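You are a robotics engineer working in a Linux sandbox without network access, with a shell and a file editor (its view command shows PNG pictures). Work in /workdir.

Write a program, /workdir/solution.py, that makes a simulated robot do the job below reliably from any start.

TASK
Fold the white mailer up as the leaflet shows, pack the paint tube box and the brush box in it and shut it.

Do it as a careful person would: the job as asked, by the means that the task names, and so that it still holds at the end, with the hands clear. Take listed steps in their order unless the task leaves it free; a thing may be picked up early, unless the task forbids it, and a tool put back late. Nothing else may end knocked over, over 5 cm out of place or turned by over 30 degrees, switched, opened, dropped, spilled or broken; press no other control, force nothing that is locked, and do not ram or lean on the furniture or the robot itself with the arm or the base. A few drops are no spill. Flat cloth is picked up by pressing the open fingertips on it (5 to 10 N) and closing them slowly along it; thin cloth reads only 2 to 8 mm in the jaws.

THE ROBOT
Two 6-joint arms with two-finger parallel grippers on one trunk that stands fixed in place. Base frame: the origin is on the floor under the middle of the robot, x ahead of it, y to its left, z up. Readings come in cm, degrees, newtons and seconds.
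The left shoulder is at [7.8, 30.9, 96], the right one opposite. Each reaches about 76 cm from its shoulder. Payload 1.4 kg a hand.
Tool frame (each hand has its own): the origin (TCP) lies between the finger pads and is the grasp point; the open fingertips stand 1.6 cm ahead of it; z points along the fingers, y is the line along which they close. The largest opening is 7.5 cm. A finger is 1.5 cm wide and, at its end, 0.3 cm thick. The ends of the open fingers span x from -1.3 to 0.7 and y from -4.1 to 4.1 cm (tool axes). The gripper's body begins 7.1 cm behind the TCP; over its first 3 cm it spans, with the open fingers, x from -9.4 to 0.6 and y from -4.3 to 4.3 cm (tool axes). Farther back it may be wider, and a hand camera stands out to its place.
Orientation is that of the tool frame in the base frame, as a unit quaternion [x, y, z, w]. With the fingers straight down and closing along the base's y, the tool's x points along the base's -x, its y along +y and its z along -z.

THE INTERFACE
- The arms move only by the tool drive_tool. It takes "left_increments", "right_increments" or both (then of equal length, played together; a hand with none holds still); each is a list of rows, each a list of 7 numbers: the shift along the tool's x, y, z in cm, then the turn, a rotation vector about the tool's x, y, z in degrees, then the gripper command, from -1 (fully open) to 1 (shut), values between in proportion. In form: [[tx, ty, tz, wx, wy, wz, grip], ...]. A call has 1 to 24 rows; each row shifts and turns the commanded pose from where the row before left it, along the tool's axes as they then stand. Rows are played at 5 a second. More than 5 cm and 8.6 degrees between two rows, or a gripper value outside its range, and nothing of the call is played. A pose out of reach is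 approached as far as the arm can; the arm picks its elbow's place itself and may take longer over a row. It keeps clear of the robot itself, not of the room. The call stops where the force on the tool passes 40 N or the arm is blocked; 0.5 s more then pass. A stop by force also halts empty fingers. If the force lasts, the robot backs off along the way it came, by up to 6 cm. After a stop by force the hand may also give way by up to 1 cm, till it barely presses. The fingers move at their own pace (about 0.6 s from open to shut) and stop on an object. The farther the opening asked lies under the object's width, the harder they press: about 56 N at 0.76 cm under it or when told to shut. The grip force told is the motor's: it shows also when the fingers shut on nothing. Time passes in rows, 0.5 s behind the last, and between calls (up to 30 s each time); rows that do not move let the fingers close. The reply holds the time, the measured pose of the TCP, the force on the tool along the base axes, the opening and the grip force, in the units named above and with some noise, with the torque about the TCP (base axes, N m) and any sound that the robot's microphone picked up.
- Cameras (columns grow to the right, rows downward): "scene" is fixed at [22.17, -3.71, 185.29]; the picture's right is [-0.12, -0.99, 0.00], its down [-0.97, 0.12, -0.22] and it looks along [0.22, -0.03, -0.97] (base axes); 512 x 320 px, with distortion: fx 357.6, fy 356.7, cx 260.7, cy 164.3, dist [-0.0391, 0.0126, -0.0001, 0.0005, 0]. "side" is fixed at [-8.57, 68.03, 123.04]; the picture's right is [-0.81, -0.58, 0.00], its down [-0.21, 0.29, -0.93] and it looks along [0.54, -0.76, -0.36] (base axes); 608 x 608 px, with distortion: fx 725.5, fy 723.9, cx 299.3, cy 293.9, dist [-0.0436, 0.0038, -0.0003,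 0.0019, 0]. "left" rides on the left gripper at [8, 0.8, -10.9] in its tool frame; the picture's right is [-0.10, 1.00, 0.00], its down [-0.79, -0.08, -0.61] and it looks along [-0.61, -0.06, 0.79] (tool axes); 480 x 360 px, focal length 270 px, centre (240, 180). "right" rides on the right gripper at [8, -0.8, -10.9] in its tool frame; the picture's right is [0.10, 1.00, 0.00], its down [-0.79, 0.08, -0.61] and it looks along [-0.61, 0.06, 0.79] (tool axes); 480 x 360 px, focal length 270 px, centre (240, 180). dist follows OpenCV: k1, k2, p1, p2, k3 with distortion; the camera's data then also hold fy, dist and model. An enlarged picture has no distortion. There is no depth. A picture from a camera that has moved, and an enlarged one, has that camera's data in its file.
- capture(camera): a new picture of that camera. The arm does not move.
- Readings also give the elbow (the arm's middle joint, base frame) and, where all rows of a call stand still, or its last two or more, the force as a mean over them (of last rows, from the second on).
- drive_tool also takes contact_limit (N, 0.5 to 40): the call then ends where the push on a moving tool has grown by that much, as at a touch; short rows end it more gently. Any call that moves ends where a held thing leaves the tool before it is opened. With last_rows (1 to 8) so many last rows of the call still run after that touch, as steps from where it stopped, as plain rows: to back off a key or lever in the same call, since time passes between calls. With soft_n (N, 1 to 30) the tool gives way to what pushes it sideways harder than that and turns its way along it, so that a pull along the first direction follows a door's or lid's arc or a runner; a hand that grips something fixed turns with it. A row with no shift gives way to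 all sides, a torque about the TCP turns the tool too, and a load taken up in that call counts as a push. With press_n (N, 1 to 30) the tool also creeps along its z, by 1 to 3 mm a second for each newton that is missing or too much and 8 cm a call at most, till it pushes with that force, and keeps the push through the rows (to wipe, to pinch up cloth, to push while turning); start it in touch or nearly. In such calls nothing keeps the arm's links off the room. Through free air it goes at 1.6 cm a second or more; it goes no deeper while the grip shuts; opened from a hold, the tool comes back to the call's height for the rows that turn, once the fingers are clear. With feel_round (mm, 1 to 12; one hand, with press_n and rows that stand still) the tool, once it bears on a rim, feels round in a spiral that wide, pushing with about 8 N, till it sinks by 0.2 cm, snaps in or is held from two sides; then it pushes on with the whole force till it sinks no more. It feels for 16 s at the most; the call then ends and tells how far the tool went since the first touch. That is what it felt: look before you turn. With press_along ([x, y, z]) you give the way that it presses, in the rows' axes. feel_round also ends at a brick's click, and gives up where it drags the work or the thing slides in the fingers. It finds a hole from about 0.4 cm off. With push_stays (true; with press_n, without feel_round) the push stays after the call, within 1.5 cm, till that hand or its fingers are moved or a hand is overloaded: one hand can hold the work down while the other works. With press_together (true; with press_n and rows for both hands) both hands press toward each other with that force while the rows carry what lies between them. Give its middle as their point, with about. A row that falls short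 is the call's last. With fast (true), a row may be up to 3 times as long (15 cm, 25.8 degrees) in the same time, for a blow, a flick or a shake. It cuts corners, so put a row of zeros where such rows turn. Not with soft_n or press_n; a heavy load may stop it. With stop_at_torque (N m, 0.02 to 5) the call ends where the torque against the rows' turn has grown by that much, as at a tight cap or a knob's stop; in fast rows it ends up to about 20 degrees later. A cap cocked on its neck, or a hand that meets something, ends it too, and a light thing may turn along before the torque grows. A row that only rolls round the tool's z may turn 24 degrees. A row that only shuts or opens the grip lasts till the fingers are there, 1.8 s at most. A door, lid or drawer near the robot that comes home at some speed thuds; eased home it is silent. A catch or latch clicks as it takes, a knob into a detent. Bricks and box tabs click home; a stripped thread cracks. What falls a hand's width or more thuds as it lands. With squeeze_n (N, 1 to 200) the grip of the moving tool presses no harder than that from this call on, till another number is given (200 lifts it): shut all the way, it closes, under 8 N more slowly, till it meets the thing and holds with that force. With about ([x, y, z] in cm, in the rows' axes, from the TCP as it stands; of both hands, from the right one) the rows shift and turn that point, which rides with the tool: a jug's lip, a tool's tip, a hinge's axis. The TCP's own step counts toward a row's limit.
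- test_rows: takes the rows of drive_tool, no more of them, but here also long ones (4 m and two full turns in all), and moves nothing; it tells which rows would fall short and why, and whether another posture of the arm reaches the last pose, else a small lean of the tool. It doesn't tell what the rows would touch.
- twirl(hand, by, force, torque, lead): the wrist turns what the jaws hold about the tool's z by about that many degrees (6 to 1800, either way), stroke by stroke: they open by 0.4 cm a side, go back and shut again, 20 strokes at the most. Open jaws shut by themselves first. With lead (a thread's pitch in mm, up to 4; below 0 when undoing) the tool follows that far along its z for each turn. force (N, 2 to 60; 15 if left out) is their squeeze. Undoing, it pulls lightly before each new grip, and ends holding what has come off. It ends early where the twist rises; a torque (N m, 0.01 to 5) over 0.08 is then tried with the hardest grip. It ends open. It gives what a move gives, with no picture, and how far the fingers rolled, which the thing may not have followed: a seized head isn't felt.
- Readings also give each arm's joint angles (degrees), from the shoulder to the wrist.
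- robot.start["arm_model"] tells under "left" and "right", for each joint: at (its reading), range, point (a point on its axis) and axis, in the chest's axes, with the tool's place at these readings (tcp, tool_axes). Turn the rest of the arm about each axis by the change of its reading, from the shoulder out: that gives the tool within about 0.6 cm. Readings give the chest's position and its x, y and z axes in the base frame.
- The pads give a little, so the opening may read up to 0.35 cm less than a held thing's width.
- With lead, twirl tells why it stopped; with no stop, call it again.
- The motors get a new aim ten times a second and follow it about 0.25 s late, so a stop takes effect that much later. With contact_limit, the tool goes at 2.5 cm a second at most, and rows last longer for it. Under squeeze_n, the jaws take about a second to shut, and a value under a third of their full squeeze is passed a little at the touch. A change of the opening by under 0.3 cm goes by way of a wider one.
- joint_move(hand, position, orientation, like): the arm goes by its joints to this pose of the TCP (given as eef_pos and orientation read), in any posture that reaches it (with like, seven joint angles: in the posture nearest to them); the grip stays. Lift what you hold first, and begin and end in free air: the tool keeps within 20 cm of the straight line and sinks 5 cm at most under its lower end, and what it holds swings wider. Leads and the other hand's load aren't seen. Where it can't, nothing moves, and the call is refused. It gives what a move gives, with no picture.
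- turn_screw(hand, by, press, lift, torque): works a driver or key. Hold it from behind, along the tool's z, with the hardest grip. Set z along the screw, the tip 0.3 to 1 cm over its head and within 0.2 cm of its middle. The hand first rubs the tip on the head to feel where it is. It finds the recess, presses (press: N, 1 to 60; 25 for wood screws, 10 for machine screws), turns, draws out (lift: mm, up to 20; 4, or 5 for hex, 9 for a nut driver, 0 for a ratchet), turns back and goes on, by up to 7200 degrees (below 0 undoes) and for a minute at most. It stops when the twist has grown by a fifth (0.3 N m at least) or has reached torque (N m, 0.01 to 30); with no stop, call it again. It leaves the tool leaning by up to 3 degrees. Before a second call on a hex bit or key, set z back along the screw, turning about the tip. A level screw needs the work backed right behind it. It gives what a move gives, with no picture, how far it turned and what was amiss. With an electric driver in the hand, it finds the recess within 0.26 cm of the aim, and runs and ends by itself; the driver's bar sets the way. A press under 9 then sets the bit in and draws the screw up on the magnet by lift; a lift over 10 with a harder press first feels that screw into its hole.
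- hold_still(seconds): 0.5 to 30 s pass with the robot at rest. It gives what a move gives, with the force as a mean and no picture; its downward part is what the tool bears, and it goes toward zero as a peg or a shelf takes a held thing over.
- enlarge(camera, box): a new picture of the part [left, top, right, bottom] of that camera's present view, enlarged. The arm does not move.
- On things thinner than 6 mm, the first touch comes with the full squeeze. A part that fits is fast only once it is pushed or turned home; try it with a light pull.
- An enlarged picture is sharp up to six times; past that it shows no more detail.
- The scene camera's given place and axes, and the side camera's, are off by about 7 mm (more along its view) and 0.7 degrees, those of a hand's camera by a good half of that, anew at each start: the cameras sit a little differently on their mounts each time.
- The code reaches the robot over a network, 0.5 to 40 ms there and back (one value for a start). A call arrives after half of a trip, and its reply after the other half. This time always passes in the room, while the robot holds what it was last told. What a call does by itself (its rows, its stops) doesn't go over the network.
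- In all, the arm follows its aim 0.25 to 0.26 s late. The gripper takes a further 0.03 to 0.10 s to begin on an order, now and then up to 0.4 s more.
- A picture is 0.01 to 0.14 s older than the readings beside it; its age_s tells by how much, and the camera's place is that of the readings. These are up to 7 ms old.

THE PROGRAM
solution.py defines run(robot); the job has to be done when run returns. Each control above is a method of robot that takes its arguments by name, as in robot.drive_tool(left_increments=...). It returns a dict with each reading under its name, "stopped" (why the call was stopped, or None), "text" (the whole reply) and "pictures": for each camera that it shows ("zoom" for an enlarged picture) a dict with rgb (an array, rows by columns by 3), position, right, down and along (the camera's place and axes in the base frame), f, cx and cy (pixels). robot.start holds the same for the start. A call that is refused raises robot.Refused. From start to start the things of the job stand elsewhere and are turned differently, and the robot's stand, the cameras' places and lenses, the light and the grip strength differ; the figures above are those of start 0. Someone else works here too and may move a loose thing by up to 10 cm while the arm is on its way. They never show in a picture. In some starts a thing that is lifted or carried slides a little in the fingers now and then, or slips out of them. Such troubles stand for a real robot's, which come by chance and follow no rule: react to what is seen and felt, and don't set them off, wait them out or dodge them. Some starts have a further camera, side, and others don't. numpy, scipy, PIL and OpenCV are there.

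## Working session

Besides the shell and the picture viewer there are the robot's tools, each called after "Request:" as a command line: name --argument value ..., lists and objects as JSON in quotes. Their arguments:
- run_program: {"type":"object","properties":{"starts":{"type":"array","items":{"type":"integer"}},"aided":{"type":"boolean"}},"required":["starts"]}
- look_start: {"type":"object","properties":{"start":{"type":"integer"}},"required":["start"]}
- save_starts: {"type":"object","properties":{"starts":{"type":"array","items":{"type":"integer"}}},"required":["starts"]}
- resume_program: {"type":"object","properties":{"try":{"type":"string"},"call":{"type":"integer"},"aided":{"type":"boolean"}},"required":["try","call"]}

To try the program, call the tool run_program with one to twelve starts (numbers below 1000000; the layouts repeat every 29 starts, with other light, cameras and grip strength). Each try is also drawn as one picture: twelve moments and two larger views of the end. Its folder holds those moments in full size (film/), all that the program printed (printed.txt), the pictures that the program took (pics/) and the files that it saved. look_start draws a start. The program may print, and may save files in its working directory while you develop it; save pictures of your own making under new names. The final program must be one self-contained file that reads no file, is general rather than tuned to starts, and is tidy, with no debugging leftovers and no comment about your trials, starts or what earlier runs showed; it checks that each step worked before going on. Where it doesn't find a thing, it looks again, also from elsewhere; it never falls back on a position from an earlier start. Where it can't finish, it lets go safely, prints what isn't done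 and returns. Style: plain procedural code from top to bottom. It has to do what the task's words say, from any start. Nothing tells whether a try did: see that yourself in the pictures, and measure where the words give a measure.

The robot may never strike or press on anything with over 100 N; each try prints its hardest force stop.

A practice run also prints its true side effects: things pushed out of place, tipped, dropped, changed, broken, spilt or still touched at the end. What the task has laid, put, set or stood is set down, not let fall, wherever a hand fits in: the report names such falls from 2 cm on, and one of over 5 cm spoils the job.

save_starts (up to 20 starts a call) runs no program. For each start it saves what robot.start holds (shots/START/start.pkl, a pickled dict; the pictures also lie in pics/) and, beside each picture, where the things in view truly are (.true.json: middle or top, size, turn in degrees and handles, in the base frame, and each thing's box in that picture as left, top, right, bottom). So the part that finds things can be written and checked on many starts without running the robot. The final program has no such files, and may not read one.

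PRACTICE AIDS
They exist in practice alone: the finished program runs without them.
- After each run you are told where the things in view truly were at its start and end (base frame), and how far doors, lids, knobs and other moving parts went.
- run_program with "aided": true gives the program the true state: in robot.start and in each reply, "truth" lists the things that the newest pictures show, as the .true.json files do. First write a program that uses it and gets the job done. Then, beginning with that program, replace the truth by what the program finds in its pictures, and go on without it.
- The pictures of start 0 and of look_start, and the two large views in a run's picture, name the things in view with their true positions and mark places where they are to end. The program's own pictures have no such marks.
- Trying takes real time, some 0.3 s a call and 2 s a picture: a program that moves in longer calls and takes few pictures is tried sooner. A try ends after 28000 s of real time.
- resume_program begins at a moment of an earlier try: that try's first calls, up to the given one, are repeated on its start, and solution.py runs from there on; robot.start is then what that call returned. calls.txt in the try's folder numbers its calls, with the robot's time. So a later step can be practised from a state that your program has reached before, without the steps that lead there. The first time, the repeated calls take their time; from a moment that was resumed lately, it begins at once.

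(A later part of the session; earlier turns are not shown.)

Request:
run_program --starts '[59,60,62,70,74,75,66,67,68,69,71,73]' --aided true

```text
start 59: the program ran to its end; ended at 562 s after 360 calls; force stops 0; side effects: none; picture: runs/071_start59/film.png
truly, at the start (base frame, cm): white mailer middle [46.3, 4.8, 74.1], turned -89.0 degrees; paint tube box middle [60.0, -15.5, 76.0], turned -118.0 degrees; white mailer inside top [46.7, 4.8, 74.3], turned -89.0 degrees; brush box middle [59.7, 21.8, 75.5], turned -52.0 degrees; white mailer left inner wall middle [46.1, 21.1, 74.1], turned to -0.0 degrees (shut 90.0, open 0.0); white mailer left wall top middle [46.2, 18.4, 74.1], turned to -0.0 degrees (shut 90.0, open 0.0); white mailer left front ear middle [39.5, 14.5, 74.1], turned to -0.0 degrees (shut 90.0, open 0.0)
truly, at the end (base frame, cm): white mailer middle [39.9, 6.9, 74.1], turned -94.0 degrees; paint tube box middle [38.3, 6.9, 76.3], turned -96.0 degrees; white mailer inside top [40.3, 6.9, 74.3], turned -94.0 degrees; brush box middle [41.9, 6.9, 74.9], turned -95.0 degrees; white mailer left wall top middle [40.5, 14.9, 79.1], turned to 80.0 degrees (shut 90.0, open 0.0); white mailer right wall top middle [39.3, -1.1, 79.1], turned to 82.4 degrees (shut 90.0, open 0.0); white mailer left outer wall middle [40.5, 15.3, 76.6], turned to 89.5 degrees (shut 90.0, open 0.0); white mailer left lid wing middle [40.5, 14.0, 77.1], turned to 92.5 degrees (shut 90.0, open 0.0); white mailer left inner wall middle [40.4, 14.6, 76.8], turned to 99.0 degrees (shut 90.0, open 0.0); white mailer right outer wall middle [39.3, -1.4, 76.6], turned to 89.5 degrees (shut 90.0, open 0.0); white mailer right lid wing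 middle [39.5, -0.2, 77.1], turned to 93.0 degrees (shut 90.0, open 0.0); white mailer right front ear middle [36.7, -0.9, 76.5], turned to 89.3 degrees (shut 90.0, open 0.0); white mailer right inner wall middle [39.3, -0.7, 76.8], turned to 96.7 degrees (shut 90.0, open 0.0); white mailer left front ear middle [37.9, 15.1, 76.5], turned to 89.4 degrees (shut 90.0, open 0.0); white mailer left back ear middle [42.9, 14.7, 76.4], turned to 89.3 degrees (shut 90.0, open 0.0); white mailer right back ear middle [41.8, -1.2, 76.4], turned to 89.3 degrees (shut 90.0, open 0.0)
truly, parts that move: white mailer left inner wall turns from 90 (shut) to 0 (open) degrees: -0 at the start, -0 to 110.8 on the way, 99 at the end; white mailer left wall top turns from 90 (shut) to 0 (open) degrees: -0 at the start, -0 to 90.3 on the way, 80 at the end; white mailer left front ear turns from 90 (shut) to 0 (open) degrees: -0 at the start, -0.9 to 172 on the way, 89.4 at the end; white mailer left outer wall turns from 90 (shut) to 0 (open) degrees: -0 at the start, -2.1 to 90.7 on the way, 89.5 at the end; white mailer right front ear turns from 90 (shut) to 0 (open) degrees: -0 at the start, -6.7 to 172 on the way, 89.3 at the end; white mailer front wall turns from 90 (shut) to 0 (open) degrees: 0 at the start, 0 to 139.6 on the way, 88.7 at the end; white mailer right inner wall turns from 90 (shut) to 0 (open) degrees: 0 at the start, 0 to 113.2 on the way, 96.7 at the end; white mailer right wall top turns from 90 (shut) to 0 (open) degrees: -0 at the start, -0 to 90 on the way, 82.4 at the end
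299 FLAP MISSED fold_wings:20
The mailer is folded, packed and shut.

start 60: the program ran to its end; ended at 558 s after 345 calls; force stops 0; side effects: none; picture: runs/071_start60/film.png
truly, at the start (base frame, cm): white mailer middle [48.6, 7.9, 74.1], turned -111.0 degrees; paint tube box middle [59.6, -8.8, 76.0], turned -159.0 degrees; white mailer inside top [48.9, 7.8, 74.3], turned -111.0 degrees; brush box middle [48.8, 35.7, 75.5], turned -42.0 degrees; white mailer right inner wall middle [42.8, -7.3, 74.1], turned to -0.0 degrees (shut 90.0, open 0.0); white mailer left front ear middle [45.8, 19.5, 74.1], turned to -0.0 degrees (shut 90.0, open 0.0); white mailer right wall top middle [43.8, -4.8, 74.1], turned to -0.0 degrees (shut 90.0, open 0.0)
truly, at the end (base frame, cm): white mailer middle [41.5, 6.5, 74.1], turned -95.0 degrees; paint tube box middle [40.4, 6.5, 76.3], turned -96.0 degrees; white mailer inside top [41.9, 6.5, 74.3], turned -95.0 degrees; brush box middle [43.7, 6.4, 75.8], turned -95.0 degrees; white mailer right wall top middle [40.8, -1.4, 79.1], turned to 78.0 degrees (shut 90.0, open 0.0); white mailer left wall top middle [42.1, 14.5, 79.1], turned to 81.8 degrees (shut 90.0, open 0.0); white mailer right outer wall middle [40.8, -1.8, 76.6], turned to 89.5 degrees (shut 90.0, open 0.0); white mailer right inner wall middle [40.8, -1.1, 76.8], turned to 101.0 degrees (shut 90.0, open 0.0); white mailer right lid wing middle [41.0, -0.5, 77.1], turned to 92.9 degrees (shut 90.0, open 0.0); white mailer right front ear middle [38.2, -1.2, 76.5], turned to 89.3 degrees (shut 90.0, open 0.0); white mailer left outer wall middle [42.2, 14.9, 76.6], turned to 89.5 degrees (shut 90.0, open 0.0); white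 mailer left lid wing middle [42.2, 13.6, 77.1], turned to 93.4 degrees (shut 90.0, open 0.0); white mailer left inner wall middle [42.1, 14.2, 76.8], turned to 97.2 degrees (shut 90.0, open 0.0); white mailer left front ear middle [39.6, 14.7, 76.5], turned to 89.4 degrees (shut 90.0, open 0.0); white mailer left back ear middle [44.6, 14.3, 76.4], turned to 89.3 degrees (shut 90.0, open 0.0); white mailer right back ear middle [43.3, -1.6, 76.4], turned to 89.4 degrees (shut 90.0, open 0.0)
truly, parts that move: white mailer right inner wall turns from 90 (shut) to 0 (open) degrees: -0 at the start, -0 to 112.2 on the way, 101 at the end; white mailer left front ear turns from 90 (shut) to 0 (open) degrees: -0 at the start, -6.5 to 172 on the way, 89.4 at the end; white mailer right wall top turns from 90 (shut) to 0 (open) degrees: -0 at the start, -0 to 86.7 on the way, 78 at the end; white mailer front wall turns from 90 (shut) to 0 (open) degrees: 0 at the start, 0 to 139.3 on the way, 89 at the end; white mailer right front ear turns from 90 (shut) to 0 (open) degrees: -0 at the start, -1 to 172 on the way, 89.3 at the end; white mailer left outer wall turns from 90 (shut) to 0 (open) degrees: -0 at the start, -0 to 90.4 on the way, 89.5 at the end; white mailer left wall top turns from 90 (shut) to 0 (open) degrees: -0 at the start, -0 to 90.7 on the way, 81.8 at the end; white mailer left inner wall turns from 90 (shut) to 0 (open) degrees: 0 at the start, 0 to 113.6 on the way, 97.2 at the end
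The mailer is folded, packed and shut.

start 62: the program ran to its end; ended at 585 s after 349 calls; force stops 0; side effects: none; picture: runs/071_start62/film.png
truly, at the start (base frame, cm): white mailer middle [32.0, 8.4, 74.1], turned -80.0 degrees; paint tube box middle [50.8, -8.7, 76.0], turned -134.0 degrees; white mailer inside top [32.4, 8.5, 74.3], turned -80.0 degrees; brush box middle [40.5, 28.4, 75.5], turned -17.0 degrees; white mailer left outer wall middle [30.1, 19.1, 74.1], turned to -0.0 degrees (shut 90.0, open 0.0); white mailer left wall top middle [29.6, 21.8, 74.1], turned to -0.0 degrees (shut 90.0, open 0.0); white mailer left front ear middle [23.7, 17.0, 74.1], turned to -0.0 degrees (shut 90.0, open 0.0); white mailer left inner wall middle [29.1, 24.5, 74.1], turned to -0.0 degrees (shut 90.0, open 0.0); white mailer left back ear middle [36.8, 19.3, 74.1], turned to 0.0 degrees (shut 90.0, open 0.0); white mailer front wall middle [25.2, 7.3, 74.1], turned to 0.0 degrees (shut 90.0, open 0.0); white mailer back wall middle [38.7, 9.6, 74.1], turned to -0.0 degrees (shut 90.0, open 0.0); white mailer left lid wing middle [43.8, 19.6, 74.1], turned to 0.0 degrees (shut 90.0, open 0.0); white mailer lid middle [45.3, 10.8, 74.1], turned to -0.0 degrees (shut 90.0, open 0.0); white mailer right front ear middle [27.1, -2.4, 74.1], turned to -0.0 degrees (shut 90.0, open 0.0); white mailer right outer wall middle [33.8, -2.2, 74.1], turned to -0.0 degrees (shut 90.0, open 0.0); white mailer right back ear middle [40.3, -0.1, 74.1], turned to 0.0 degrees (shut 90.0, open 0.0)
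truly, at the end (base frame, cm): white mailer middle [39.9, 6.2, 74.1], turned -91.0 degrees; paint tube box middle [38.2, 6.0, 76.3], turned -92.0 degrees; white mailer inside top [40.3, 6.2, 74.3], turned -91.0 degrees; brush box middle [41.6, 6.0, 75.8], turned -92.0 degrees; white mailer left wall top middle [40.1, 14.3, 79.1], turned to 82.4 degrees (shut 90.0, open 0.0); white mailer right wall top middle [39.8, -1.8, 79.1], turned to 80.0 degrees (shut 90.0, open 0.0); white mailer left outer wall middle [40.1, 14.6, 76.6], turned to 89.5 degrees (shut 90.0, open 0.0); white mailer left lid wing middle [40.3, 13.4, 77.1], turned to 92.6 degrees (shut 90.0, open 0.0); white mailer left inner wall middle [40.1, 13.9, 76.8], turned to 96.7 degrees (shut 90.0, open 0.0); white mailer right outer wall middle [39.8, -2.1, 76.6], turned to 89.5 degrees (shut 90.0, open 0.0); white mailer right lid wing middle [40.0, -0.9, 77.1], turned to 92.3 degrees (shut 90.0, open 0.0); white mailer right inner wall middle [39.8, -1.4, 76.8], turned to 99.0 degrees (shut 90.0, open 0.0); white mailer left front ear middle [37.6, 14.3, 76.4], turned to 89.4 degrees (shut 90.0, open 0.0); white mailer right front ear middle [37.3, -1.7, 76.4], turned to 89.3 degrees (shut 90.0, open 0.0); white mailer left back ear middle [42.6, 14.2, 76.4], turned to 89.3 degrees (shut 90.0, open 0.0); white mailer right back ear middle [42.3, -1.8, 76.4], turned to 89.3 degrees (shut 90.0, open 0.0)
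truly, parts that move: white mailer left outer wall turns from 90 (shut) to 0 (open) degrees: -0 at the start, -0 to 90.6 on the way, 89.5 at the end; white mailer left wall top turns from 90 (shut) to 0 (open) degrees: -0 at the start, -0 to 92.3 on the way, 82.4 at the end; white mailer left front ear turns from 90 (shut) to 0 (open) degrees: -0 at the start, -6.9 to 172 on the way, 89.4 at the end; white mailer left inner wall turns from 90 (shut) to 0 (open) degrees: -0 at the start, -0 to 115.1 on the way, 96.7 at the end; white mailer left back ear turns from 90 (shut) to 0 (open) degrees: 0 at the start, -10.6 to 172 on the way, 89.3 at the end; white mailer front wall turns from 90 (shut) to 0 (open) degrees: 0 at the start, 0 to 139.9 on the way, 90.2 at the end; white mailer back wall turns from 90 (shut) to 0 (open) degrees: -0 at the start, -0.1 to 141.3 on the way, 90.5 at the end; white mailer left lid wing turns from 90 (shut) to 0 (open) degrees: 0 at the start, 0 to 172 on the way, 92.6 at the end
The mailer is folded, packed and shut.

start 70: the program ran to its end; ended at 636 s after 360 calls; force stops 0; side effects: none; picture: runs/071_start70/film.png
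truly, at the start (base frame, cm): white mailer middle [36.7, 13.3, 74.1], turned -117.0 degrees; paint tube box middle [50.5, -6.3, 76.0], turned -148.0 degrees; white mailer inside top [37.0, 13.1, 74.3], turned -117.0 degrees; brush box middle [52.7, 33.7, 75.5], turned -52.0 degrees; white mailer left front ear middle [35.2, 25.1, 74.1], turned to -0.0 degrees (shut 90.0, open 0.0); white mailer left inner wall middle [44.1, 27.8, 74.1], turned to -0.0 degrees (shut 90.0, open 0.0); white mailer left wall top middle [42.9, 25.4, 74.1], turned to -0.0 degrees (shut 90.0, open 0.0); white mailer left outer wall middle [41.6, 22.9, 74.1], turned to -0.0 degrees (shut 90.0, open 0.0); white mailer front wall middle [30.6, 16.4, 74.1], turned to 0.0 degrees (shut 90.0, open 0.0)
truly, at the end (base frame, cm): white mailer middle [39.1, 6.6, 74.1], turned -85.0 degrees; paint tube box middle [37.5, 6.8, 76.3], turned -87.0 degrees; white mailer inside top [39.5, 6.6, 74.3], turned -85.0 degrees; brush box middle [40.7, 7.0, 75.8], turned -87.0 degrees; white mailer left wall top middle [38.3, 14.6, 79.1], turned to 84.2 degrees (shut 90.0, open 0.0); white mailer right wall top middle [39.8, -1.4, 79.1], turned to 82.1 degrees (shut 90.0, open 0.0); white mailer left outer wall middle [38.3, 14.9, 76.6], turned to 89.4 degrees (shut 90.0, open 0.0); white mailer right outer wall middle [39.8, -1.7, 76.6], turned to 89.5 degrees (shut 90.0, open 0.0); white mailer left lid wing middle [38.7, 13.7, 77.1], turned to 93.2 degrees (shut 90.0, open 0.0); white mailer left inner wall middle [38.4, 14.2, 76.7], turned to 94.9 degrees (shut 90.0, open 0.0); white mailer right lid wing middle [39.9, -0.4, 77.1], turned to 93.9 degrees (shut 90.0, open 0.0); white mailer right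 inner wall middle [39.8, -1.0, 76.8], turned to 97.0 degrees (shut 90.0, open 0.0); white mailer right front ear middle [37.3, -1.6, 76.4], turned to 89.3 degrees (shut 90.0, open 0.0); white mailer left back ear middle [40.9, 14.8, 76.4], turned to 89.3 degrees (shut 90.0, open 0.0); white mailer left front ear middle [35.8, 14.3, 76.4], turned to 89.3 degrees (shut 90.0, open 0.0); white mailer right back ear middle [42.3, -1.2, 76.4], turned to 89.3 degrees (shut 90.0, open 0.0)
truly, parts that move: white mailer left front ear turns from 90 (shut) to 0 (open) degrees: -0 at the start, -0.9 to 172 on the way, 89.3 at the end; white mailer left inner wall turns from 90 (shut) to 0 (open) degrees: -0 at the start, -0 to 110.1 on the way, 94.9 at the end; white mailer left wall top turns from 90 (shut) to 0 (open) degrees: -0 at the start, -0.7 to 94 on the way, 84.2 at the end; white mailer left outer wall turns from 90 (shut) to 0 (open) degrees: -0 at the start, -2.7 to 90.7 on the way, 89.4 at the end; white mailer front wall turns from 90 (shut) to 0 (open) degrees: 0 at the start, 0 to 140.2 on the way, 90.8 at the end; white mailer right front ear turns from 90 (shut) to 0 (open) degrees: -0 at the start, -7.6 to 172.1 on the way, 89.3 at the end; white mailer right outer wall turns from 90 (shut) to 0 (open) degrees: -0 at the start, -0 to 90.6 on the way, 89.5 at the end; white mailer back wall turns from 90 (shut) to 0 (open) degrees: -0 at the start, -0 to 140.9 on the way, 89.9 at the end
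The mailer is folded, packed and shut.

start 74: the program ran to its end; ended at 390 s after 221 calls; force stops 0; side effects: none; picture: runs/071_start74/film.png
truly, at the start (base frame, cm): white mailer middle [46.7, 13.9, 74.1], turned -108.0 degrees; paint tube box middle [63.0, -9.7, 76.0], turned -144.0 degrees; white mailer inside top [47.1, 13.8, 74.3], turned -108.0 degrees; brush box middle [63.8, 34.2, 75.5], turned 6.0 degrees; white mailer left front ear middle [43.4, 25.3, 74.1], turned to -0.0 degrees (shut 90.0, open 0.0); white mailer left inner wall middle [51.8, 29.4, 74.1], turned to -0.0 degrees (shut 90.0, open 0.0)
truly, at the end (base frame, cm): white mailer middle [39.0, 9.9, 74.1], turned -80.0 degrees; paint tube box middle [53.2, -36.0, 76.0], turned -180.0 degrees; white mailer inside top [39.4, 9.9, 74.3], turned -80.0 degrees; brush box middle [53.6, 48.4, 75.5], turned 0.0 degrees; white mailer left wall top middle [37.7, 17.8, 79.1], turned to 76.0 degrees (shut 90.0, open 0.0); white mailer right lid wing middle [45.5, 1.9, 83.3], turned to 1.4 degrees (shut 90.0, open 0.0); white mailer right wall top middle [40.4, 2.0, 79.1], turned to 75.2 degrees (shut 90.0, open 0.0); white mailer left front ear middle [34.6, 17.2, 76.8], turned to 89.4 degrees (shut 90.0, open 0.0); white mailer left lid wing middle [42.5, 19.5, 83.3], turned to 1.2 degrees (shut 90.0, open 0.0); white mailer tuck flap middle [44.5, 10.8, 89.6], turned to -0.3 degrees (shut 90.0, open 0.0); white mailer left inner wall middle [37.7, 17.4, 76.8], turned to 102.9 degrees (shut 90.0, open 0.0); white mailer left outer wall middle [37.6, 18.1, 76.6], turned to 89.5 degrees (shut 90.0, open 0.0); white mailer right front ear middle [37.4, 1.4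, 76.8], turned to 89.4 degrees (shut 90.0, open 0.0); white mailer lid middle [44.0, 10.7, 83.3], turned to -0.2 degrees (shut 90.0, open 0.0); white mailer right inner wall middle [40.3, 2.3, 76.9], turned to 103.7 degrees (shut 90.0, open 0.0); white mailer right outer wall middle [40.5, 1.6, 76.6], turned to 89.5 degrees (shut 90.0, open 0.0)
truly, parts that move: white mailer left front ear turns from 90 (shut) to 0 (open) degrees: -0 at the start, -1.5 to 172 on the way, 89.4 at the end; white mailer left inner wall turns from 90 (shut) to 0 (open) degrees: -0 at the start, -0 to 114.6 on the way, 102.9 at the end; white mailer front wall turns from 90 (shut) to 0 (open) degrees: 0 at the start, 0 to 135.6 on the way, 77.5 at the end; white mailer right front ear turns from 90 (shut) to 0 (open) degrees: -0 at the start, -1.3 to 172 on the way, 89.4 at the end; white mailer left outer wall turns from 90 (shut) to 0 (open) degrees: -0 at the start, -0 to 90.5 on the way, 89.5 at the end; white mailer left wall top turns from 90 (shut) to 0 (open) degrees: -0 at the start, -0 to 81.6 on the way, 76 at the end; white mailer right outer wall turns from 90 (shut) to 0 (open) degrees: -0 at the start, -1.8 to 90.7 on the way, 89.5 at the end; white mailer right inner wall turns from 90 (shut) to 0 (open) degrees: 0 at the start, 0 to 111.6 on the way, 103.7 at the end
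Stopped: the right side wall does not click home. Not done: roll the other side wall, pack the two boxes, fold the wings, fold the tuck flap, shut the lid

start 75: the program ran to its end; ended at 543 s after 342 calls; force stops 0; side effects: none; picture: runs/071_start75/film.png
truly, at the start (base frame, cm): white mailer middle [38.4, 11.6, 74.1], turned -89.0 degrees; paint tube box middle [47.6, -16.1, 76.0], turned -150.0 degrees; white mailer inside top [38.8, 11.6, 74.3], turned -89.0 degrees; brush box middle [54.3, 28.0, 75.5], turned -45.0 degrees; white mailer left inner wall middle [38.2, 27.8, 74.1], turned to -0.0 degrees (shut 90.0, open 0.0); white mailer left wall top middle [38.3, 25.1, 74.1], turned to -0.0 degrees (shut 90.0, open 0.0); white mailer left front ear middle [31.6, 21.3, 74.1], turned to -0.0 degrees (shut 90.0, open 0.0); white mailer left outer wall middle [38.3, 22.4, 74.1], turned to -0.0 degrees (shut 90.0, open 0.0); measuring jug middle [67.0, 75.0, 98.2], turned 100.0 degrees; white mailer right inner wall middle [38.6, -4.7, 74.1], turned to 0.0 degrees (shut 90.0, open 0.0); white mailer left back ear middle [45.0, 21.5, 74.1], turned to 0.0 degrees (shut 90.0, open 0.0)
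truly, at the end (base frame, cm): white mailer middle [40.6, 6.5, 74.1], turned -95.0 degrees; paint tube box middle [39.1, 6.6, 76.3], turned -94.0 degrees; white mailer inside top [41.0, 6.4, 74.3], turned -95.0 degrees; brush box middle [42.4, 6.0, 75.8], turned -95.0 degrees; white mailer right wall top middle [40.0, -1.5, 79.1], turned to 80.8 degrees (shut 90.0, open 0.0); white mailer left wall top middle [41.3, 14.5, 79.1], turned to 90.1 degrees (shut 90.0, open 0.0); white mailer right outer wall middle [39.9, -1.9, 76.6], turned to 89.5 degrees (shut 90.0, open 0.0); white mailer left outer wall middle [41.3, 14.8, 76.6], turned to 89.4 degrees (shut 90.0, open 0.0); white mailer right lid wing middle [40.1, -0.6, 77.1], turned to 93.3 degrees (shut 90.0, open 0.0); white mailer right inner wall middle [40.0, -1.2, 76.8], turned to 98.2 degrees (shut 90.0, open 0.0); white mailer left lid wing middle [41.3, 13.5, 77.1], turned to 93.8 degrees (shut 90.0, open 0.0); white mailer right front ear middle [37.4, -1.3, 76.5], turned to 89.3 degrees (shut 90.0, open 0.0); white mailer left inner wall middle [41.2, 14.1, 76.7], turned to 89.1 degrees (shut 90.0, open 0.0); white mailer left front ear middle [38.7, 14.7, 76.5], turned to 89.3 degrees (shut 90.0, open 0.0); white mailer left back ear middle [43.7, 14.2, 76.4], turned to 89.3 degrees (shut 90.0, open 0.0); white mailer right back ear middle [42.4, -1.7, 76.4], turned to 89.3 degrees (shut 90.0, open 0.0)
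truly, parts that move: white mailer left inner wall turns from 90 (shut) to 0 (open) degrees: -0 at the start, -0 to 111.1 on the way, 89.1 at the end; white mailer left wall top turns from 90 (shut) to 0 (open) degrees: -0 at the start, -0 to 93.4 on the way, 90.1 at the end; white mailer left front ear turns from 90 (shut) to 0 (open) degrees: -0 at the start, -1 to 172 on the way, 89.3 at the end; white mailer left outer wall turns from 90 (shut) to 0 (open) degrees: -0 at the start, -1.3 to 90.7 on the way, 89.4 at the end; white mailer right inner wall turns from 90 (shut) to 0 (open) degrees: 0 at the start, 0 to 113.3 on the way, 98.2 at the end; white mailer left back ear turns from 90 (shut) to 0 (open) degrees: 0 at the start, -11.5 to 172 on the way, 89.3 at the end; white mailer front wall turns from 90 (shut) to 0 (open) degrees: 0 at the start, 0 to 140 on the way, 89 at the end; white mailer back wall turns from 90 (shut) to 0 (open) degrees: -0 at the start, -0.1 to 141.7 on the way, 91.5 at the end
128 FLAP MISSED fold_ear:9
The mailer is folded, packed and shut.

start 66: the program ran to its end; ended at 588 s after 356 calls; force stops 0; side effects: none; picture: runs/071_start66/film.png
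truly, at the start (base frame, cm): white mailer middle [31.9, -2.1, 74.1], turned -110.0 degrees; paint tube box middle [48.9, -19.6, 76.0], turned -148.0 degrees; white mailer inside top [32.2, -2.2, 74.3], turned -110.0 degrees; brush box middle [49.1, 18.2, 75.5], turned -14.0 degrees; white mailer right back ear middle [34.9, -13.6, 74.1], turned to 0.0 degrees (shut 90.0, open 0.0); white mailer right lid wing middle [41.7, -15.0, 74.1], turned to 0.0 degrees (shut 90.0, open 0.0); white mailer right wall top middle [27.3, -14.9, 74.1], turned to -0.0 degrees (shut 90.0, open 0.0); white mailer right inner wall middle [26.4, -17.4, 74.1], turned to 0.0 degrees (shut 90.0, open 0.0); white mailer right outer wall middle [28.3, -12.3, 74.1], turned to -0.0 degrees (shut 90.0, open 0.0); white mailer back wall middle [38.3, -4.4, 74.1], turned to -0.0 degrees (shut 90.0, open 0.0); white mailer lid middle [44.6, -6.6, 74.1], turned to -0.0 degrees (shut 90.0, open 0.0); white mailer right front ear middle [22.3, -9.1, 74.1], turned to -0.0 degrees (shut 90.0, open 0.0); white mailer tuck flap middle [50.6, -8.7, 74.1], turned to -0.0 degrees (shut 90.0, open 0.0); white mailer front wall middle [25.4, 0.2, 74.1], turned to 0.0 degrees (shut 90.0, open 0.0); white mailer left lid wing middle [47.6, 1.8, 74.1], turned to 0.0 degrees (shut 90.0, open 0.0); white mailer left back ear middle [41.5, 5.0, 74.1], turned to 0.0 degrees (shut 90.0, open 0.0)
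truly, at the end (base frame, cm): white mailer middle [40.2, 6.3, 74.1], turned -93.0 degrees; paint tube box middle [38.7, 6.2, 76.3], turned -94.0 degrees; white mailer inside top [40.6, 6.3, 74.3], turned -93.0 degrees; brush box middle [41.8, 6.2, 75.8], turned -94.0 degrees; white mailer left wall top middle [40.6, 14.3, 79.1], turned to 83.5 degrees (shut 90.0, open 0.0); white mailer right wall top middle [39.8, -1.7, 79.1], turned to 80.4 degrees (shut 90.0, open 0.0); white mailer left outer wall middle [40.6, 14.6, 76.6], turned to 89.4 degrees (shut 90.0, open 0.0); white mailer right outer wall middle [39.7, -2.0, 76.6], turned to 89.5 degrees (shut 90.0, open 0.0); white mailer left lid wing middle [40.7, 13.4, 77.1], turned to 93.6 degrees (shut 90.0, open 0.0); white mailer right lid wing middle [40.0, -0.8, 77.1], turned to 93.2 degrees (shut 90.0, open 0.0); white mailer right inner wall middle [39.8, -1.3, 76.8], turned to 98.7 degrees (shut 90.0, open 0.0); white mailer left inner wall middle [40.6, 13.9, 76.8], turned to 95.6 degrees (shut 90.0, open 0.0); white mailer left back ear middle [43.1, 14.2, 76.4], turned to 89.3 degrees (shut 90.0, open 0.0); white mailer left front ear middle [38.0, 14.4, 76.4], turned to 89.4 degrees (shut 90.0, open 0.0); white mailer right back ear middle [42.3, -1.8, 76.4], turned to 89.3 degrees (shut 90.0, open 0.0); white mailer lid middle [40.3, 6.3, 78.8], turned to 92.5 degrees (shut 90.0, open 0.0)
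truly, parts that move: white mailer right back ear turns from 90 (shut) to 0 (open) degrees: 0 at the start, -1.1 to 172 on the way, 89.3 at the end; white mailer right lid wing turns from 90 (shut) to 0 (open) degrees: 0 at the start, -0.9 to 172 on the way, 93.2 at the end; white mailer right wall top turns from 90 (shut) to 0 (open) degrees: -0 at the start, -0 to 91.2 on the way, 80.4 at the end; white mailer right inner wall turns from 90 (shut) to 0 (open) degrees: 0 at the start, 0 to 113.2 on the way, 98.7 at the end; white mailer right outer wall turns from 90 (shut) to 0 (open) degrees: -0 at the start, -0 to 90.4 on the way, 89.5 at the end; white mailer back wall turns from 90 (shut) to 0 (open) degrees: -0 at the start, -0 to 142.1 on the way, 90.6 at the end; white mailer lid turns from 90 (shut) to 0 (open) degrees: -0 at the start, -25.8 to 92.6 on the way, 92.5 at the end; white mailer right front ear turns from 90 (shut) to 0 (open) degrees: -0 at the start, -6.4 to 172 on the way, 89.3 at the end
The mailer is folded, packed and shut.

start 67: the program ran to its end; ended at 396 s after 229 calls; force stops 0; side effects: none; picture: runs/071_start67/film.png
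truly, at the start (base frame, cm): white mailer middle [42.7, 1.8, 74.1], turned -82.0 degrees; paint tube box middle [52.6, -16.9, 76.0], turned -124.0 degrees; white mailer inside top [43.1, 1.9, 74.3], turned -82.0 degrees; brush box middle [59.4, 22.3, 75.5], turned -30.0 degrees; white mailer left inner wall middle [40.4, 18.0, 74.1], turned to -0.0 degrees (shut 90.0, open 0.0); white mailer left wall top middle [40.8, 15.3, 74.1], turned to -0.0 degrees (shut 90.0, open 0.0); white mailer right inner wall middle [45.0, -14.3, 74.1], turned to 0.0 degrees (shut 90.0, open 0.0); white mailer left front ear middle [34.7, 10.7, 74.1], turned to -0.0 degrees (shut 90.0, open 0.0); white mailer left outer wall middle [41.2, 12.5, 74.1], turned to -0.0 degrees (shut 90.0, open 0.0)
truly, at the end (base frame, cm): white mailer middle [39.0, -10.3, 74.1], turned -99.0 degrees; paint tube box middle [53.6, -36.2, 76.0], turned -180.0 degrees; white mailer inside top [39.4, -10.3, 74.3], turned -99.0 degrees; brush box middle [53.9, 36.0, 75.5], turned 0.0 degrees; white mailer left lid wing middle [45.2, -2.3, 83.3], turned to -0.1 degrees (shut 90.0, open 0.0); white mailer right wall top middle [37.7, -18.2, 79.1], turned to 79.4 degrees (shut 90.0, open 0.0); white mailer left wall top middle [40.3, -2.3, 79.1], turned to 76.9 degrees (shut 90.0, open 0.0); white mailer right lid wing middle [42.3, -19.8, 83.3], turned to 1.1 degrees (shut 90.0, open 0.0); white mailer right front ear middle [34.7, -17.7, 76.7], turned to 89.2 degrees (shut 90.0, open 0.0); white mailer tuck flap middle [44.0, -11.1, 89.6], turned to -0.7 degrees (shut 90.0, open 0.0); white mailer right inner wall middle [37.7, -17.8, 76.8], turned to 99.6 degrees (shut 90.0, open 0.0); white mailer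 right outer wall middle [37.6, -18.5, 76.6], turned to 89.4 degrees (shut 90.0, open 0.0); white mailer left front ear middle [37.3, -1.9, 76.7], turned to 89.3 degrees (shut 90.0, open 0.0); white mailer left inner wall middle [40.2, -2.7, 76.8], turned to 102.0 degrees (shut 90.0, open 0.0); white mailer lid middle [43.8, -11.0, 83.3], turned to 0.8 degrees (shut 90.0, open 0.0); white mailer left outer wall middle [40.3, -2.0, 76.6], turned to 89.5 degrees (shut 90.0, open 0.0)
truly, parts that move: white mailer left inner wall turns from 90 (shut) to 0 (open) degrees: -0 at the start, -0 to 113.6 on the way, 102 at the end; white mailer left wall top turns from 90 (shut) to 0 (open) degrees: -0 at the start, -0 to 85.1 on the way, 76.9 at the end; white mailer right inner wall turns from 90 (shut) to 0 (open) degrees: 0 at the start, 0 to 114.3 on the way, 99.6 at the end; white mailer left front ear turns from 90 (shut) to 0 (open) degrees: -0 at the start, -1 to 172 on the way, 89.3 at the end; white mailer left outer wall turns from 90 (shut) to 0 (open) degrees: -0 at the start, -1.8 to 90.6 on the way, 89.5 at the end; white mailer right front ear turns from 90 (shut) to 0 (open) degrees: -0 at the start, -6.7 to 172 on the way, 89.2 at the end; white mailer right wall top turns from 90 (shut) to 0 (open) degrees: -0 at the start, -0 to 87.1 on the way, 79.4 at the end; white mailer right outer wall turns from 90 (shut) to 0 (open) degrees: -0 at the start, -0 to 90.5 on the way, 89.4 at the end
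Stopped: the left side wall does not click home. Not done: roll the other side wall, pack the two boxes, fold the wings, fold the tuck flap, shut the lid

start 68: the program ran to its end; ended at 526 s after 335 calls; force stops 0; side effects: none; picture: runs/071_start68/film.png
truly, at the start (base frame, cm): white mailer middle [37.7, -2.8, 74.1], turned -89.0 degrees; paint tube box middle [50.1, -22.7, 76.0], turned -153.0 degrees; white mailer inside top [38.1, -2.8, 74.3], turned -89.0 degrees; brush box middle [56.2, 17.6, 75.5], turned -46.0 degrees; white mailer right wall top middle [37.8, -16.4, 74.1], turned to -0.0 degrees (shut 90.0, open 0.0); white mailer right inner wall middle [37.9, -19.1, 74.1], turned to 0.0 degrees (shut 90.0, open 0.0); white mailer right outer wall middle [37.8, -13.6, 74.1], turned to -0.0 degrees (shut 90.0, open 0.0); white mailer right front ear middle [31.1, -12.7, 74.1], turned to -0.0 degrees (shut 90.0, open 0.0); white mailer right back ear middle [44.5, -12.6, 74.1], turned to 0.0 degrees (shut 90.0, open 0.0); white mailer front wall middle [30.9, -2.9, 74.1], turned to 0.0 degrees (shut 90.0, open 0.0); white mailer right lid wing middle [51.4, -11.6, 74.1], turned to 0.0 degrees (shut 90.0, open 0.0); white mailer back wall middle [44.6, -2.8, 74.1], turned to -0.0 degrees (shut 90.0, open 0.0); white mailer lid middle [51.3, -2.7, 74.1], turned to -0.0 degrees (shut 90.0, open 0.0); white mailer left front ear middle [31.0, 7.0, 74.1], turned to -0.0 degrees (shut 90.0, open 0.0); white mailer left outer wall middle [37.6, 8.0, 74.1], turned to -0.0 degrees (shut 90.0, open 0.0); white mailer left back ear middle [44.3, 7.1, 74.1], turned to 0.0 degrees (shut 90.0, open 0.0)
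truly, at the end (base frame, cm): white mailer middle [39.8, 7.1, 74.1], turned -95.0 degrees; paint tube box middle [38.3, 7.4, 76.3], turned -96.0 degrees; white mailer inside top [40.2, 7.1, 74.3], turned -95.0 degrees; brush box middle [41.5, 6.7, 75.8], turned -95.0 degrees; white mailer left wall top middle [40.6, 15.1, 79.1], turned to 82.2 degrees (shut 90.0, open 0.0); white mailer right wall top middle [39.1, -0.9, 79.1], turned to 79.8 degrees (shut 90.0, open 0.0); white mailer left outer wall middle [40.6, 15.5, 76.6], turned to 89.5 degrees (shut 90.0, open 0.0); white mailer left front ear middle [38.0, 15.3, 76.5], turned to 89.4 degrees (shut 90.0, open 0.0); white mailer left inner wall middle [40.6, 14.7, 76.8], turned to 96.8 degrees (shut 90.0, open 0.0); white mailer left lid wing middle [40.6, 14.2, 77.1], turned to 93.4 degrees (shut 90.0, open 0.0); white mailer left back ear middle [43.1, 14.9, 76.4], turned to 89.3 degrees (shut 90.0, open 0.0); white mailer right front ear middle [36.5, -0.6, 76.5], turned to 89.3 degrees (shut 90.0, open 0.0); white mailer right lid wing middle [39.3, 0.1, 77.1], turned to 94.4 degrees (shut 90.0, open 0.0); white mailer right inner wall middle [39.1, -0.5, 76.8], turned to 99.3 degrees (shut 90.0, open 0.0); white mailer right outer wall middle [39.1, -1.2, 76.6], turned to 89.5 degrees (shut 90.0, open 0.0); white mailer right back ear middle [41.6, -1.1, 76.4], turned to 89.3 degrees (shut 90.0, open 0.0)
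truly, parts that move: white mailer right wall top turns from 90 (shut) to 0 (open) degrees: -0 at the start, -0.2 to 93.5 on the way, 79.8 at the end; white mailer right inner wall turns from 90 (shut) to 0 (open) degrees: 0 at the start, 0 to 111.2 on the way, 99.3 at the end; white mailer right outer wall turns from 90 (shut) to 0 (open) degrees: -0 at the start, -3.8 to 90.3 on the way, 89.5 at the end; white mailer right front ear turns from 90 (shut) to 0 (open) degrees: -0 at the start, -1 to 172.1 on the way, 89.3 at the end; white mailer right back ear turns from 90 (shut) to 0 (open) degrees: 0 at the start, -12.2 to 172.1 on the way, 89.3 at the end; white mailer front wall turns from 90 (shut) to 0 (open) degrees: 0 at the start, 0 to 139.6 on the way, 89 at the end; white mailer right lid wing turns from 90 (shut) to 0 (open) degrees: 0 at the start, -0.7 to 172 on the way, 94.4 at the end; white mailer back wall turns from 90 (shut) to 0 (open) degrees: -0 at the start, -0 to 142.1 on the way, 91.5 at the end
329 shut_lid:20 TEXT ['left hand out of reach, approached as far as the arm can: row 8 (ro
The mailer is folded, packed and shut.

start 69: the program ran to its end; ended at 560 s after 338 calls; force stops 0; side effects: none; picture: runs/071_start69/film.png
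truly, at the start (base frame, cm): white mailer middle [40.1, 12.0, 74.1], turned -112.0 degrees; paint tube box middle [55.3, -7.1, 76.0], turned -143.0 degrees; white mailer inside top [40.5, 11.9, 74.3], turned -112.0 degrees; brush box middle [61.0, 30.0, 75.5], turned -63.0 degrees; white mailer left front ear middle [37.5, 23.6, 74.1], turned to -0.0 degrees (shut 90.0, open 0.0); white mailer left inner wall middle [46.2, 27.1, 74.1], turned to -0.0 degrees (shut 90.0, open 0.0); white mailer left wall top middle [45.1, 24.6, 74.1], turned to -0.0 degrees (shut 90.0, open 0.0); white mailer left outer wall middle [44.1, 22.0, 74.1], turned to -0.0 degrees (shut 90.0, open 0.0); white mailer right inner wall middle [34.0, -3.1, 74.1], turned to 0.0 degrees (shut 90.0, open 0.0); white mailer front wall middle [33.8, 14.6, 74.1], turned to 0.0 degrees (shut 90.0, open 0.0)
truly, at the end (base frame, cm): white mailer middle [40.1, 5.9, 74.1], turned -96.0 degrees; paint tube box middle [38.9, 6.1, 76.3], turned -96.0 degrees; white mailer inside top [40.5, 5.9, 74.3], turned -96.0 degrees; brush box middle [42.0, 5.8, 75.8], turned -97.0 degrees; white mailer right wall top middle [39.2, -2.1, 79.1], turned to 81.8 degrees (shut 90.0, open 0.0); white mailer left wall top middle [40.9, 13.9, 79.1], turned to 78.9 degrees (shut 90.0, open 0.0); white mailer right outer wall middle [39.2, -2.4, 76.6], turned to 89.5 degrees (shut 90.0, open 0.0); white mailer left outer wall middle [41.0, 14.2, 76.6], turned to 89.5 degrees (shut 90.0, open 0.0); white mailer left lid wing middle [40.9, 13.0, 77.1], turned to 93.5 degrees (shut 90.0, open 0.0); white mailer right inner wall middle [39.3, -1.7, 76.8], turned to 97.3 degrees (shut 90.0, open 0.0); white mailer left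 inner wall middle [40.9, 13.5, 76.8], turned to 100.1 degrees (shut 90.0, open 0.0); white mailer right lid wing middle [39.5, -0.9, 77.1], turned to 101.3 degrees (shut 90.0, open 0.0); white mailer left front ear middle [38.3, 14.1, 76.5], turned to 89.5 degrees (shut 90.0, open 0.0); white mailer left back ear middle [43.4, 13.6, 76.4], turned to 89.4 degrees (shut 90.0, open 0.0); white mailer right back ear middle [41.7, -2.3, 76.4], turned to 89.3 degrees (shut 90.0, open 0.0); white mailer lid middle [40.1, 5.9, 78.8], turned to 91.6 degrees (shut 90.0, open 0.0)
truly, parts that move: white mailer left front ear turns from 90 (shut) to 0 (open) degrees: -0 at the start, -1.1 to 172 on the way, 89.5 at the end; white mailer left inner wall turns from 90 (shut) to 0 (open) degrees: -0 at the start, -0 to 112.2 on the way, 100.1 at the end; white mailer left wall top turns from 90 (shut) to 0 (open) degrees: -0 at the start, -0 to 89 on the way, 78.9 at the end; white mailer left outer wall turns from 90 (shut) to 0 (open) degrees: -0 at the start, -2.5 to 91 on the way, 89.5 at the end; white mailer right inner wall turns from 90 (shut) to 0 (open) degrees: 0 at the start, 0 to 115.6 on the way, 97.3 at the end; white mailer front wall turns from 90 (shut) to 0 (open) degrees: 0 at the start, 0 to 138.7 on the way, 88.1 at the end; white mailer right front ear turns from 90 (shut) to 0 (open) degrees: -0 at the start, -5.5 to 172 on the way, 89.3 at the end; white mailer right outer wall turns from 90 (shut) to 0 (open) degrees: -0 at the start, -0 to 90.4 on the way, 89.5 at the end
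The mailer is folded, packed and shut.

start 71: the program ran to its end; ended at 522 s after 323 calls; force stops 0; side effects: none; picture: runs/071_start71/film.png
truly, at the start (base frame, cm): white mailer middle [43.4, -4.2, 74.1], turned -83.0 degrees; paint tube box middle [49.8, -25.2, 76.0], turned -166.0 degrees; white mailer inside top [43.8, -4.1, 74.3], turned -83.0 degrees; brush box middle [56.5, 20.3, 75.5], turned -8.0 degrees; white mailer right inner wall middle [45.5, -20.3, 74.1], turned to 0.0 degrees (shut 90.0, open 0.0); white mailer left inner wall middle [41.4, 12.0, 74.1], turned to -0.0 degrees (shut 90.0, open 0.0); white mailer right front ear middle [38.0, -14.8, 74.1], turned to -0.0 degrees (shut 90.0, open 0.0); white mailer right wall top middle [45.1, -17.6, 74.1], turned to -0.0 degrees (shut 90.0, open 0.0); measuring jug middle [67.0, 65.0, 98.2], turned 100.0 degrees
truly, at the end (base frame, cm): white mailer middle [40.4, 6.5, 74.1], turned -98.0 degrees; paint tube box middle [39.0, 6.8, 76.3], turned -99.0 degrees; white mailer inside top [40.8, 6.4, 74.3], turned -98.0 degrees; brush box middle [42.5, 5.9, 75.8], turned -99.0 degrees; white mailer right wall top middle [39.4, -1.5, 79.1], turned to 80.2 degrees (shut 90.0, open 0.0); white mailer left wall top middle [41.5, 14.4, 79.1], turned to 81.8 degrees (shut 90.0, open 0.0); white mailer right outer wall middle [39.3, -1.8, 76.6], turned to 89.5 degrees (shut 90.0, open 0.0); white mailer left outer wall middle [41.6, 14.8, 76.6], turned to 89.5 degrees (shut 90.0, open 0.0); white mailer right lid wing middle [39.6, -0.5, 77.1], turned to 93.8 degrees (shut 90.0, open 0.0); white mailer right inner wall middle [39.4, -1.1, 76.8], turned to 98.8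 degrees (shut 90.0, open 0.0); white mailer right front ear middle [36.8, -1.1, 76.5], turned to 89.3 degrees (shut 90.0, open 0.0); white mailer left lid wing middle [41.5, 13.5, 77.1], turned to 93.1 degrees (shut 90.0, open 0.0); white mailer left inner wall middle [41.5, 14.1, 76.8], turned to 97.2 degrees (shut 90.0, open 0.0); white mailer left front ear middle [39.0, 14.8, 76.5], turned to 89.5 degrees (shut 90.0, open 0.0); white mailer left back ear middle [44.0, 14.1, 76.4], turned to 89.3 degrees (shut 90.0, open 0.0); white mailer right back ear middle [41.8, -1.8, 76.4], turned to 89.3 degrees (shut 90.0, open 0.0)
truly, parts that move: white mailer right inner wall turns from 90 (shut) to 0 (open) degrees: 0 at the start, 0 to 110.5 on the way, 98.8 at the end; white mailer left inner wall turns from 90 (shut) to 0 (open) degrees: -0 at the start, -0 to 113.8 on the way, 97.2 at the end; white mailer right front ear turns from 90 (shut) to 0 (open) degrees: -0 at the start, -1 to 172 on the way, 89.3 at the end; white mailer right wall top turns from 90 (shut) to 0 (open) degrees: -0 at the start, -0 to 95.4 on the way, 80.2 at the end; white mailer right outer wall turns from 90 (shut) to 0 (open) degrees: -0 at the start, -1.9 to 90.6 on the way, 89.5 at the end; white mailer left wall top turns from 90 (shut) to 0 (open) degrees: -0 at the start, -0 to 92.3 on the way, 81.8 at the end; white mailer left front ear turns from 90 (shut) to 0 (open) degrees: -0 at the start, -5.6 to 172 on the way, 89.5 at the end; white mailer front wall turns from 90 (shut) to 0 (open) degrees: 0 at the start, 0 to 138.8 on the way, 89.1 at the end
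The mailer is folded, packed and shut.

start 73: the program ran to its end; ended at 519 s after 319 calls; force stops 0; side effects: none; picture: runs/071_start73/film.png
truly, at the start (base frame, cm): white mailer middle [49.0, 3.8, 74.1], turned -89.0 degrees; paint tube box middle [65.3, -13.3, 76.0], turned -121.0 degrees; white mailer inside top [49.4, 3.8, 74.3], turned -89.0 degrees; brush box middle [56.9, 25.9, 75.5], turned -45.0 degrees; white mailer left inner wall middle [48.8, 20.1, 74.1], turned to -0.0 degrees (shut 90.0, open 0.0); white mailer right inner wall middle [49.2, -12.5, 74.1], turned to 0.0 degrees (shut 90.0, open 0.0)
truly, at the end (base frame, cm): white mailer middle [40.3, 7.1, 74.1], turned -93.0 degrees; paint tube box middle [38.9, 6.9, 76.3], turned -94.0 degrees; white mailer inside top [40.7, 7.0, 74.3], turned -93.0 degrees; brush box middle [42.3, 6.9, 75.8], turned -93.0 degrees; white mailer left wall top middle [40.7, 15.1, 79.1], turned to 79.5 degrees (shut 90.0, open 0.0); white mailer right wall top middle [39.9, -0.9, 79.1], turned to 83.0 degrees (shut 90.0, open 0.0); white mailer left outer wall middle [40.8, 15.4, 76.6], turned to 89.5 degrees (shut 90.0, open 0.0); white mailer left lid wing middle [40.8, 14.1, 77.1], turned to 93.9 degrees (shut 90.0, open 0.0); white mailer left inner wall middle [40.7, 14.7, 76.8], turned to 99.5 degrees (shut 90.0, open 0.0); white mailer right outer wall middle [39.9, -1.3, 76.6], turned to 89.4 degrees (shut 90.0, open 0.0); white mailer left front ear middle [38.2, 15.2, 76.5], turned to 89.4 degrees (shut 90.0, open 0.0); white mailer right lid wing middle [40.1, 0.0, 77.1], turned to 93.8 degrees (shut 90.0, open 0.0); white mailer left back ear middle [43.2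, 14.9, 76.4], turned to 89.3 degrees (shut 90.0, open 0.0); white mailer right inner wall middle [39.9, -0.6, 76.8], turned to 96.1 degrees (shut 90.0, open 0.0); white mailer right front ear middle [37.3, -0.8, 76.5], turned to 89.3 degrees (shut 90.0, open 0.0); white mailer right back ear middle [42.4, -1.1, 76.4], turned to 89.3 degrees (shut 90.0, open 0.0)
truly, parts that move: white mailer left inner wall turns from 90 (shut) to 0 (open) degrees: -0 at the start, -0 to 110.7 on the way, 99.5 at the end; white mailer right inner wall turns from 90 (shut) to 0 (open) degrees: 0 at the start, 0 to 113.3 on the way, 96.1 at the end; white mailer left front ear turns from 90 (shut) to 0 (open) degrees: -0 at the start, -1 to 172 on the way, 89.4 at the end; white mailer left wall top turns from 90 (shut) to 0 (open) degrees: -0 at the start, -1.1 to 92.1 on the way, 79.5 at the end; white mailer right front ear turns from 90 (shut) to 0 (open) degrees: -0 at the start, -5.5 to 172 on the way, 89.3 at the end; white mailer left outer wall turns from 90 (shut) to 0 (open) degrees: -0 at the start, -2.4 to 91.3 on the way, 89.5 at the end; white mailer front wall turns from 90 (shut) to 0 (open) degrees: 0 at the start, 0 to 138.7 on the way, 89.1 at the end; white mailer right wall top turns from 90 (shut) to 0 (open) degrees: -0 at the start, -0 to 90.4 on the way, 83 at the end
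The mailer is folded, packed and shut.
```

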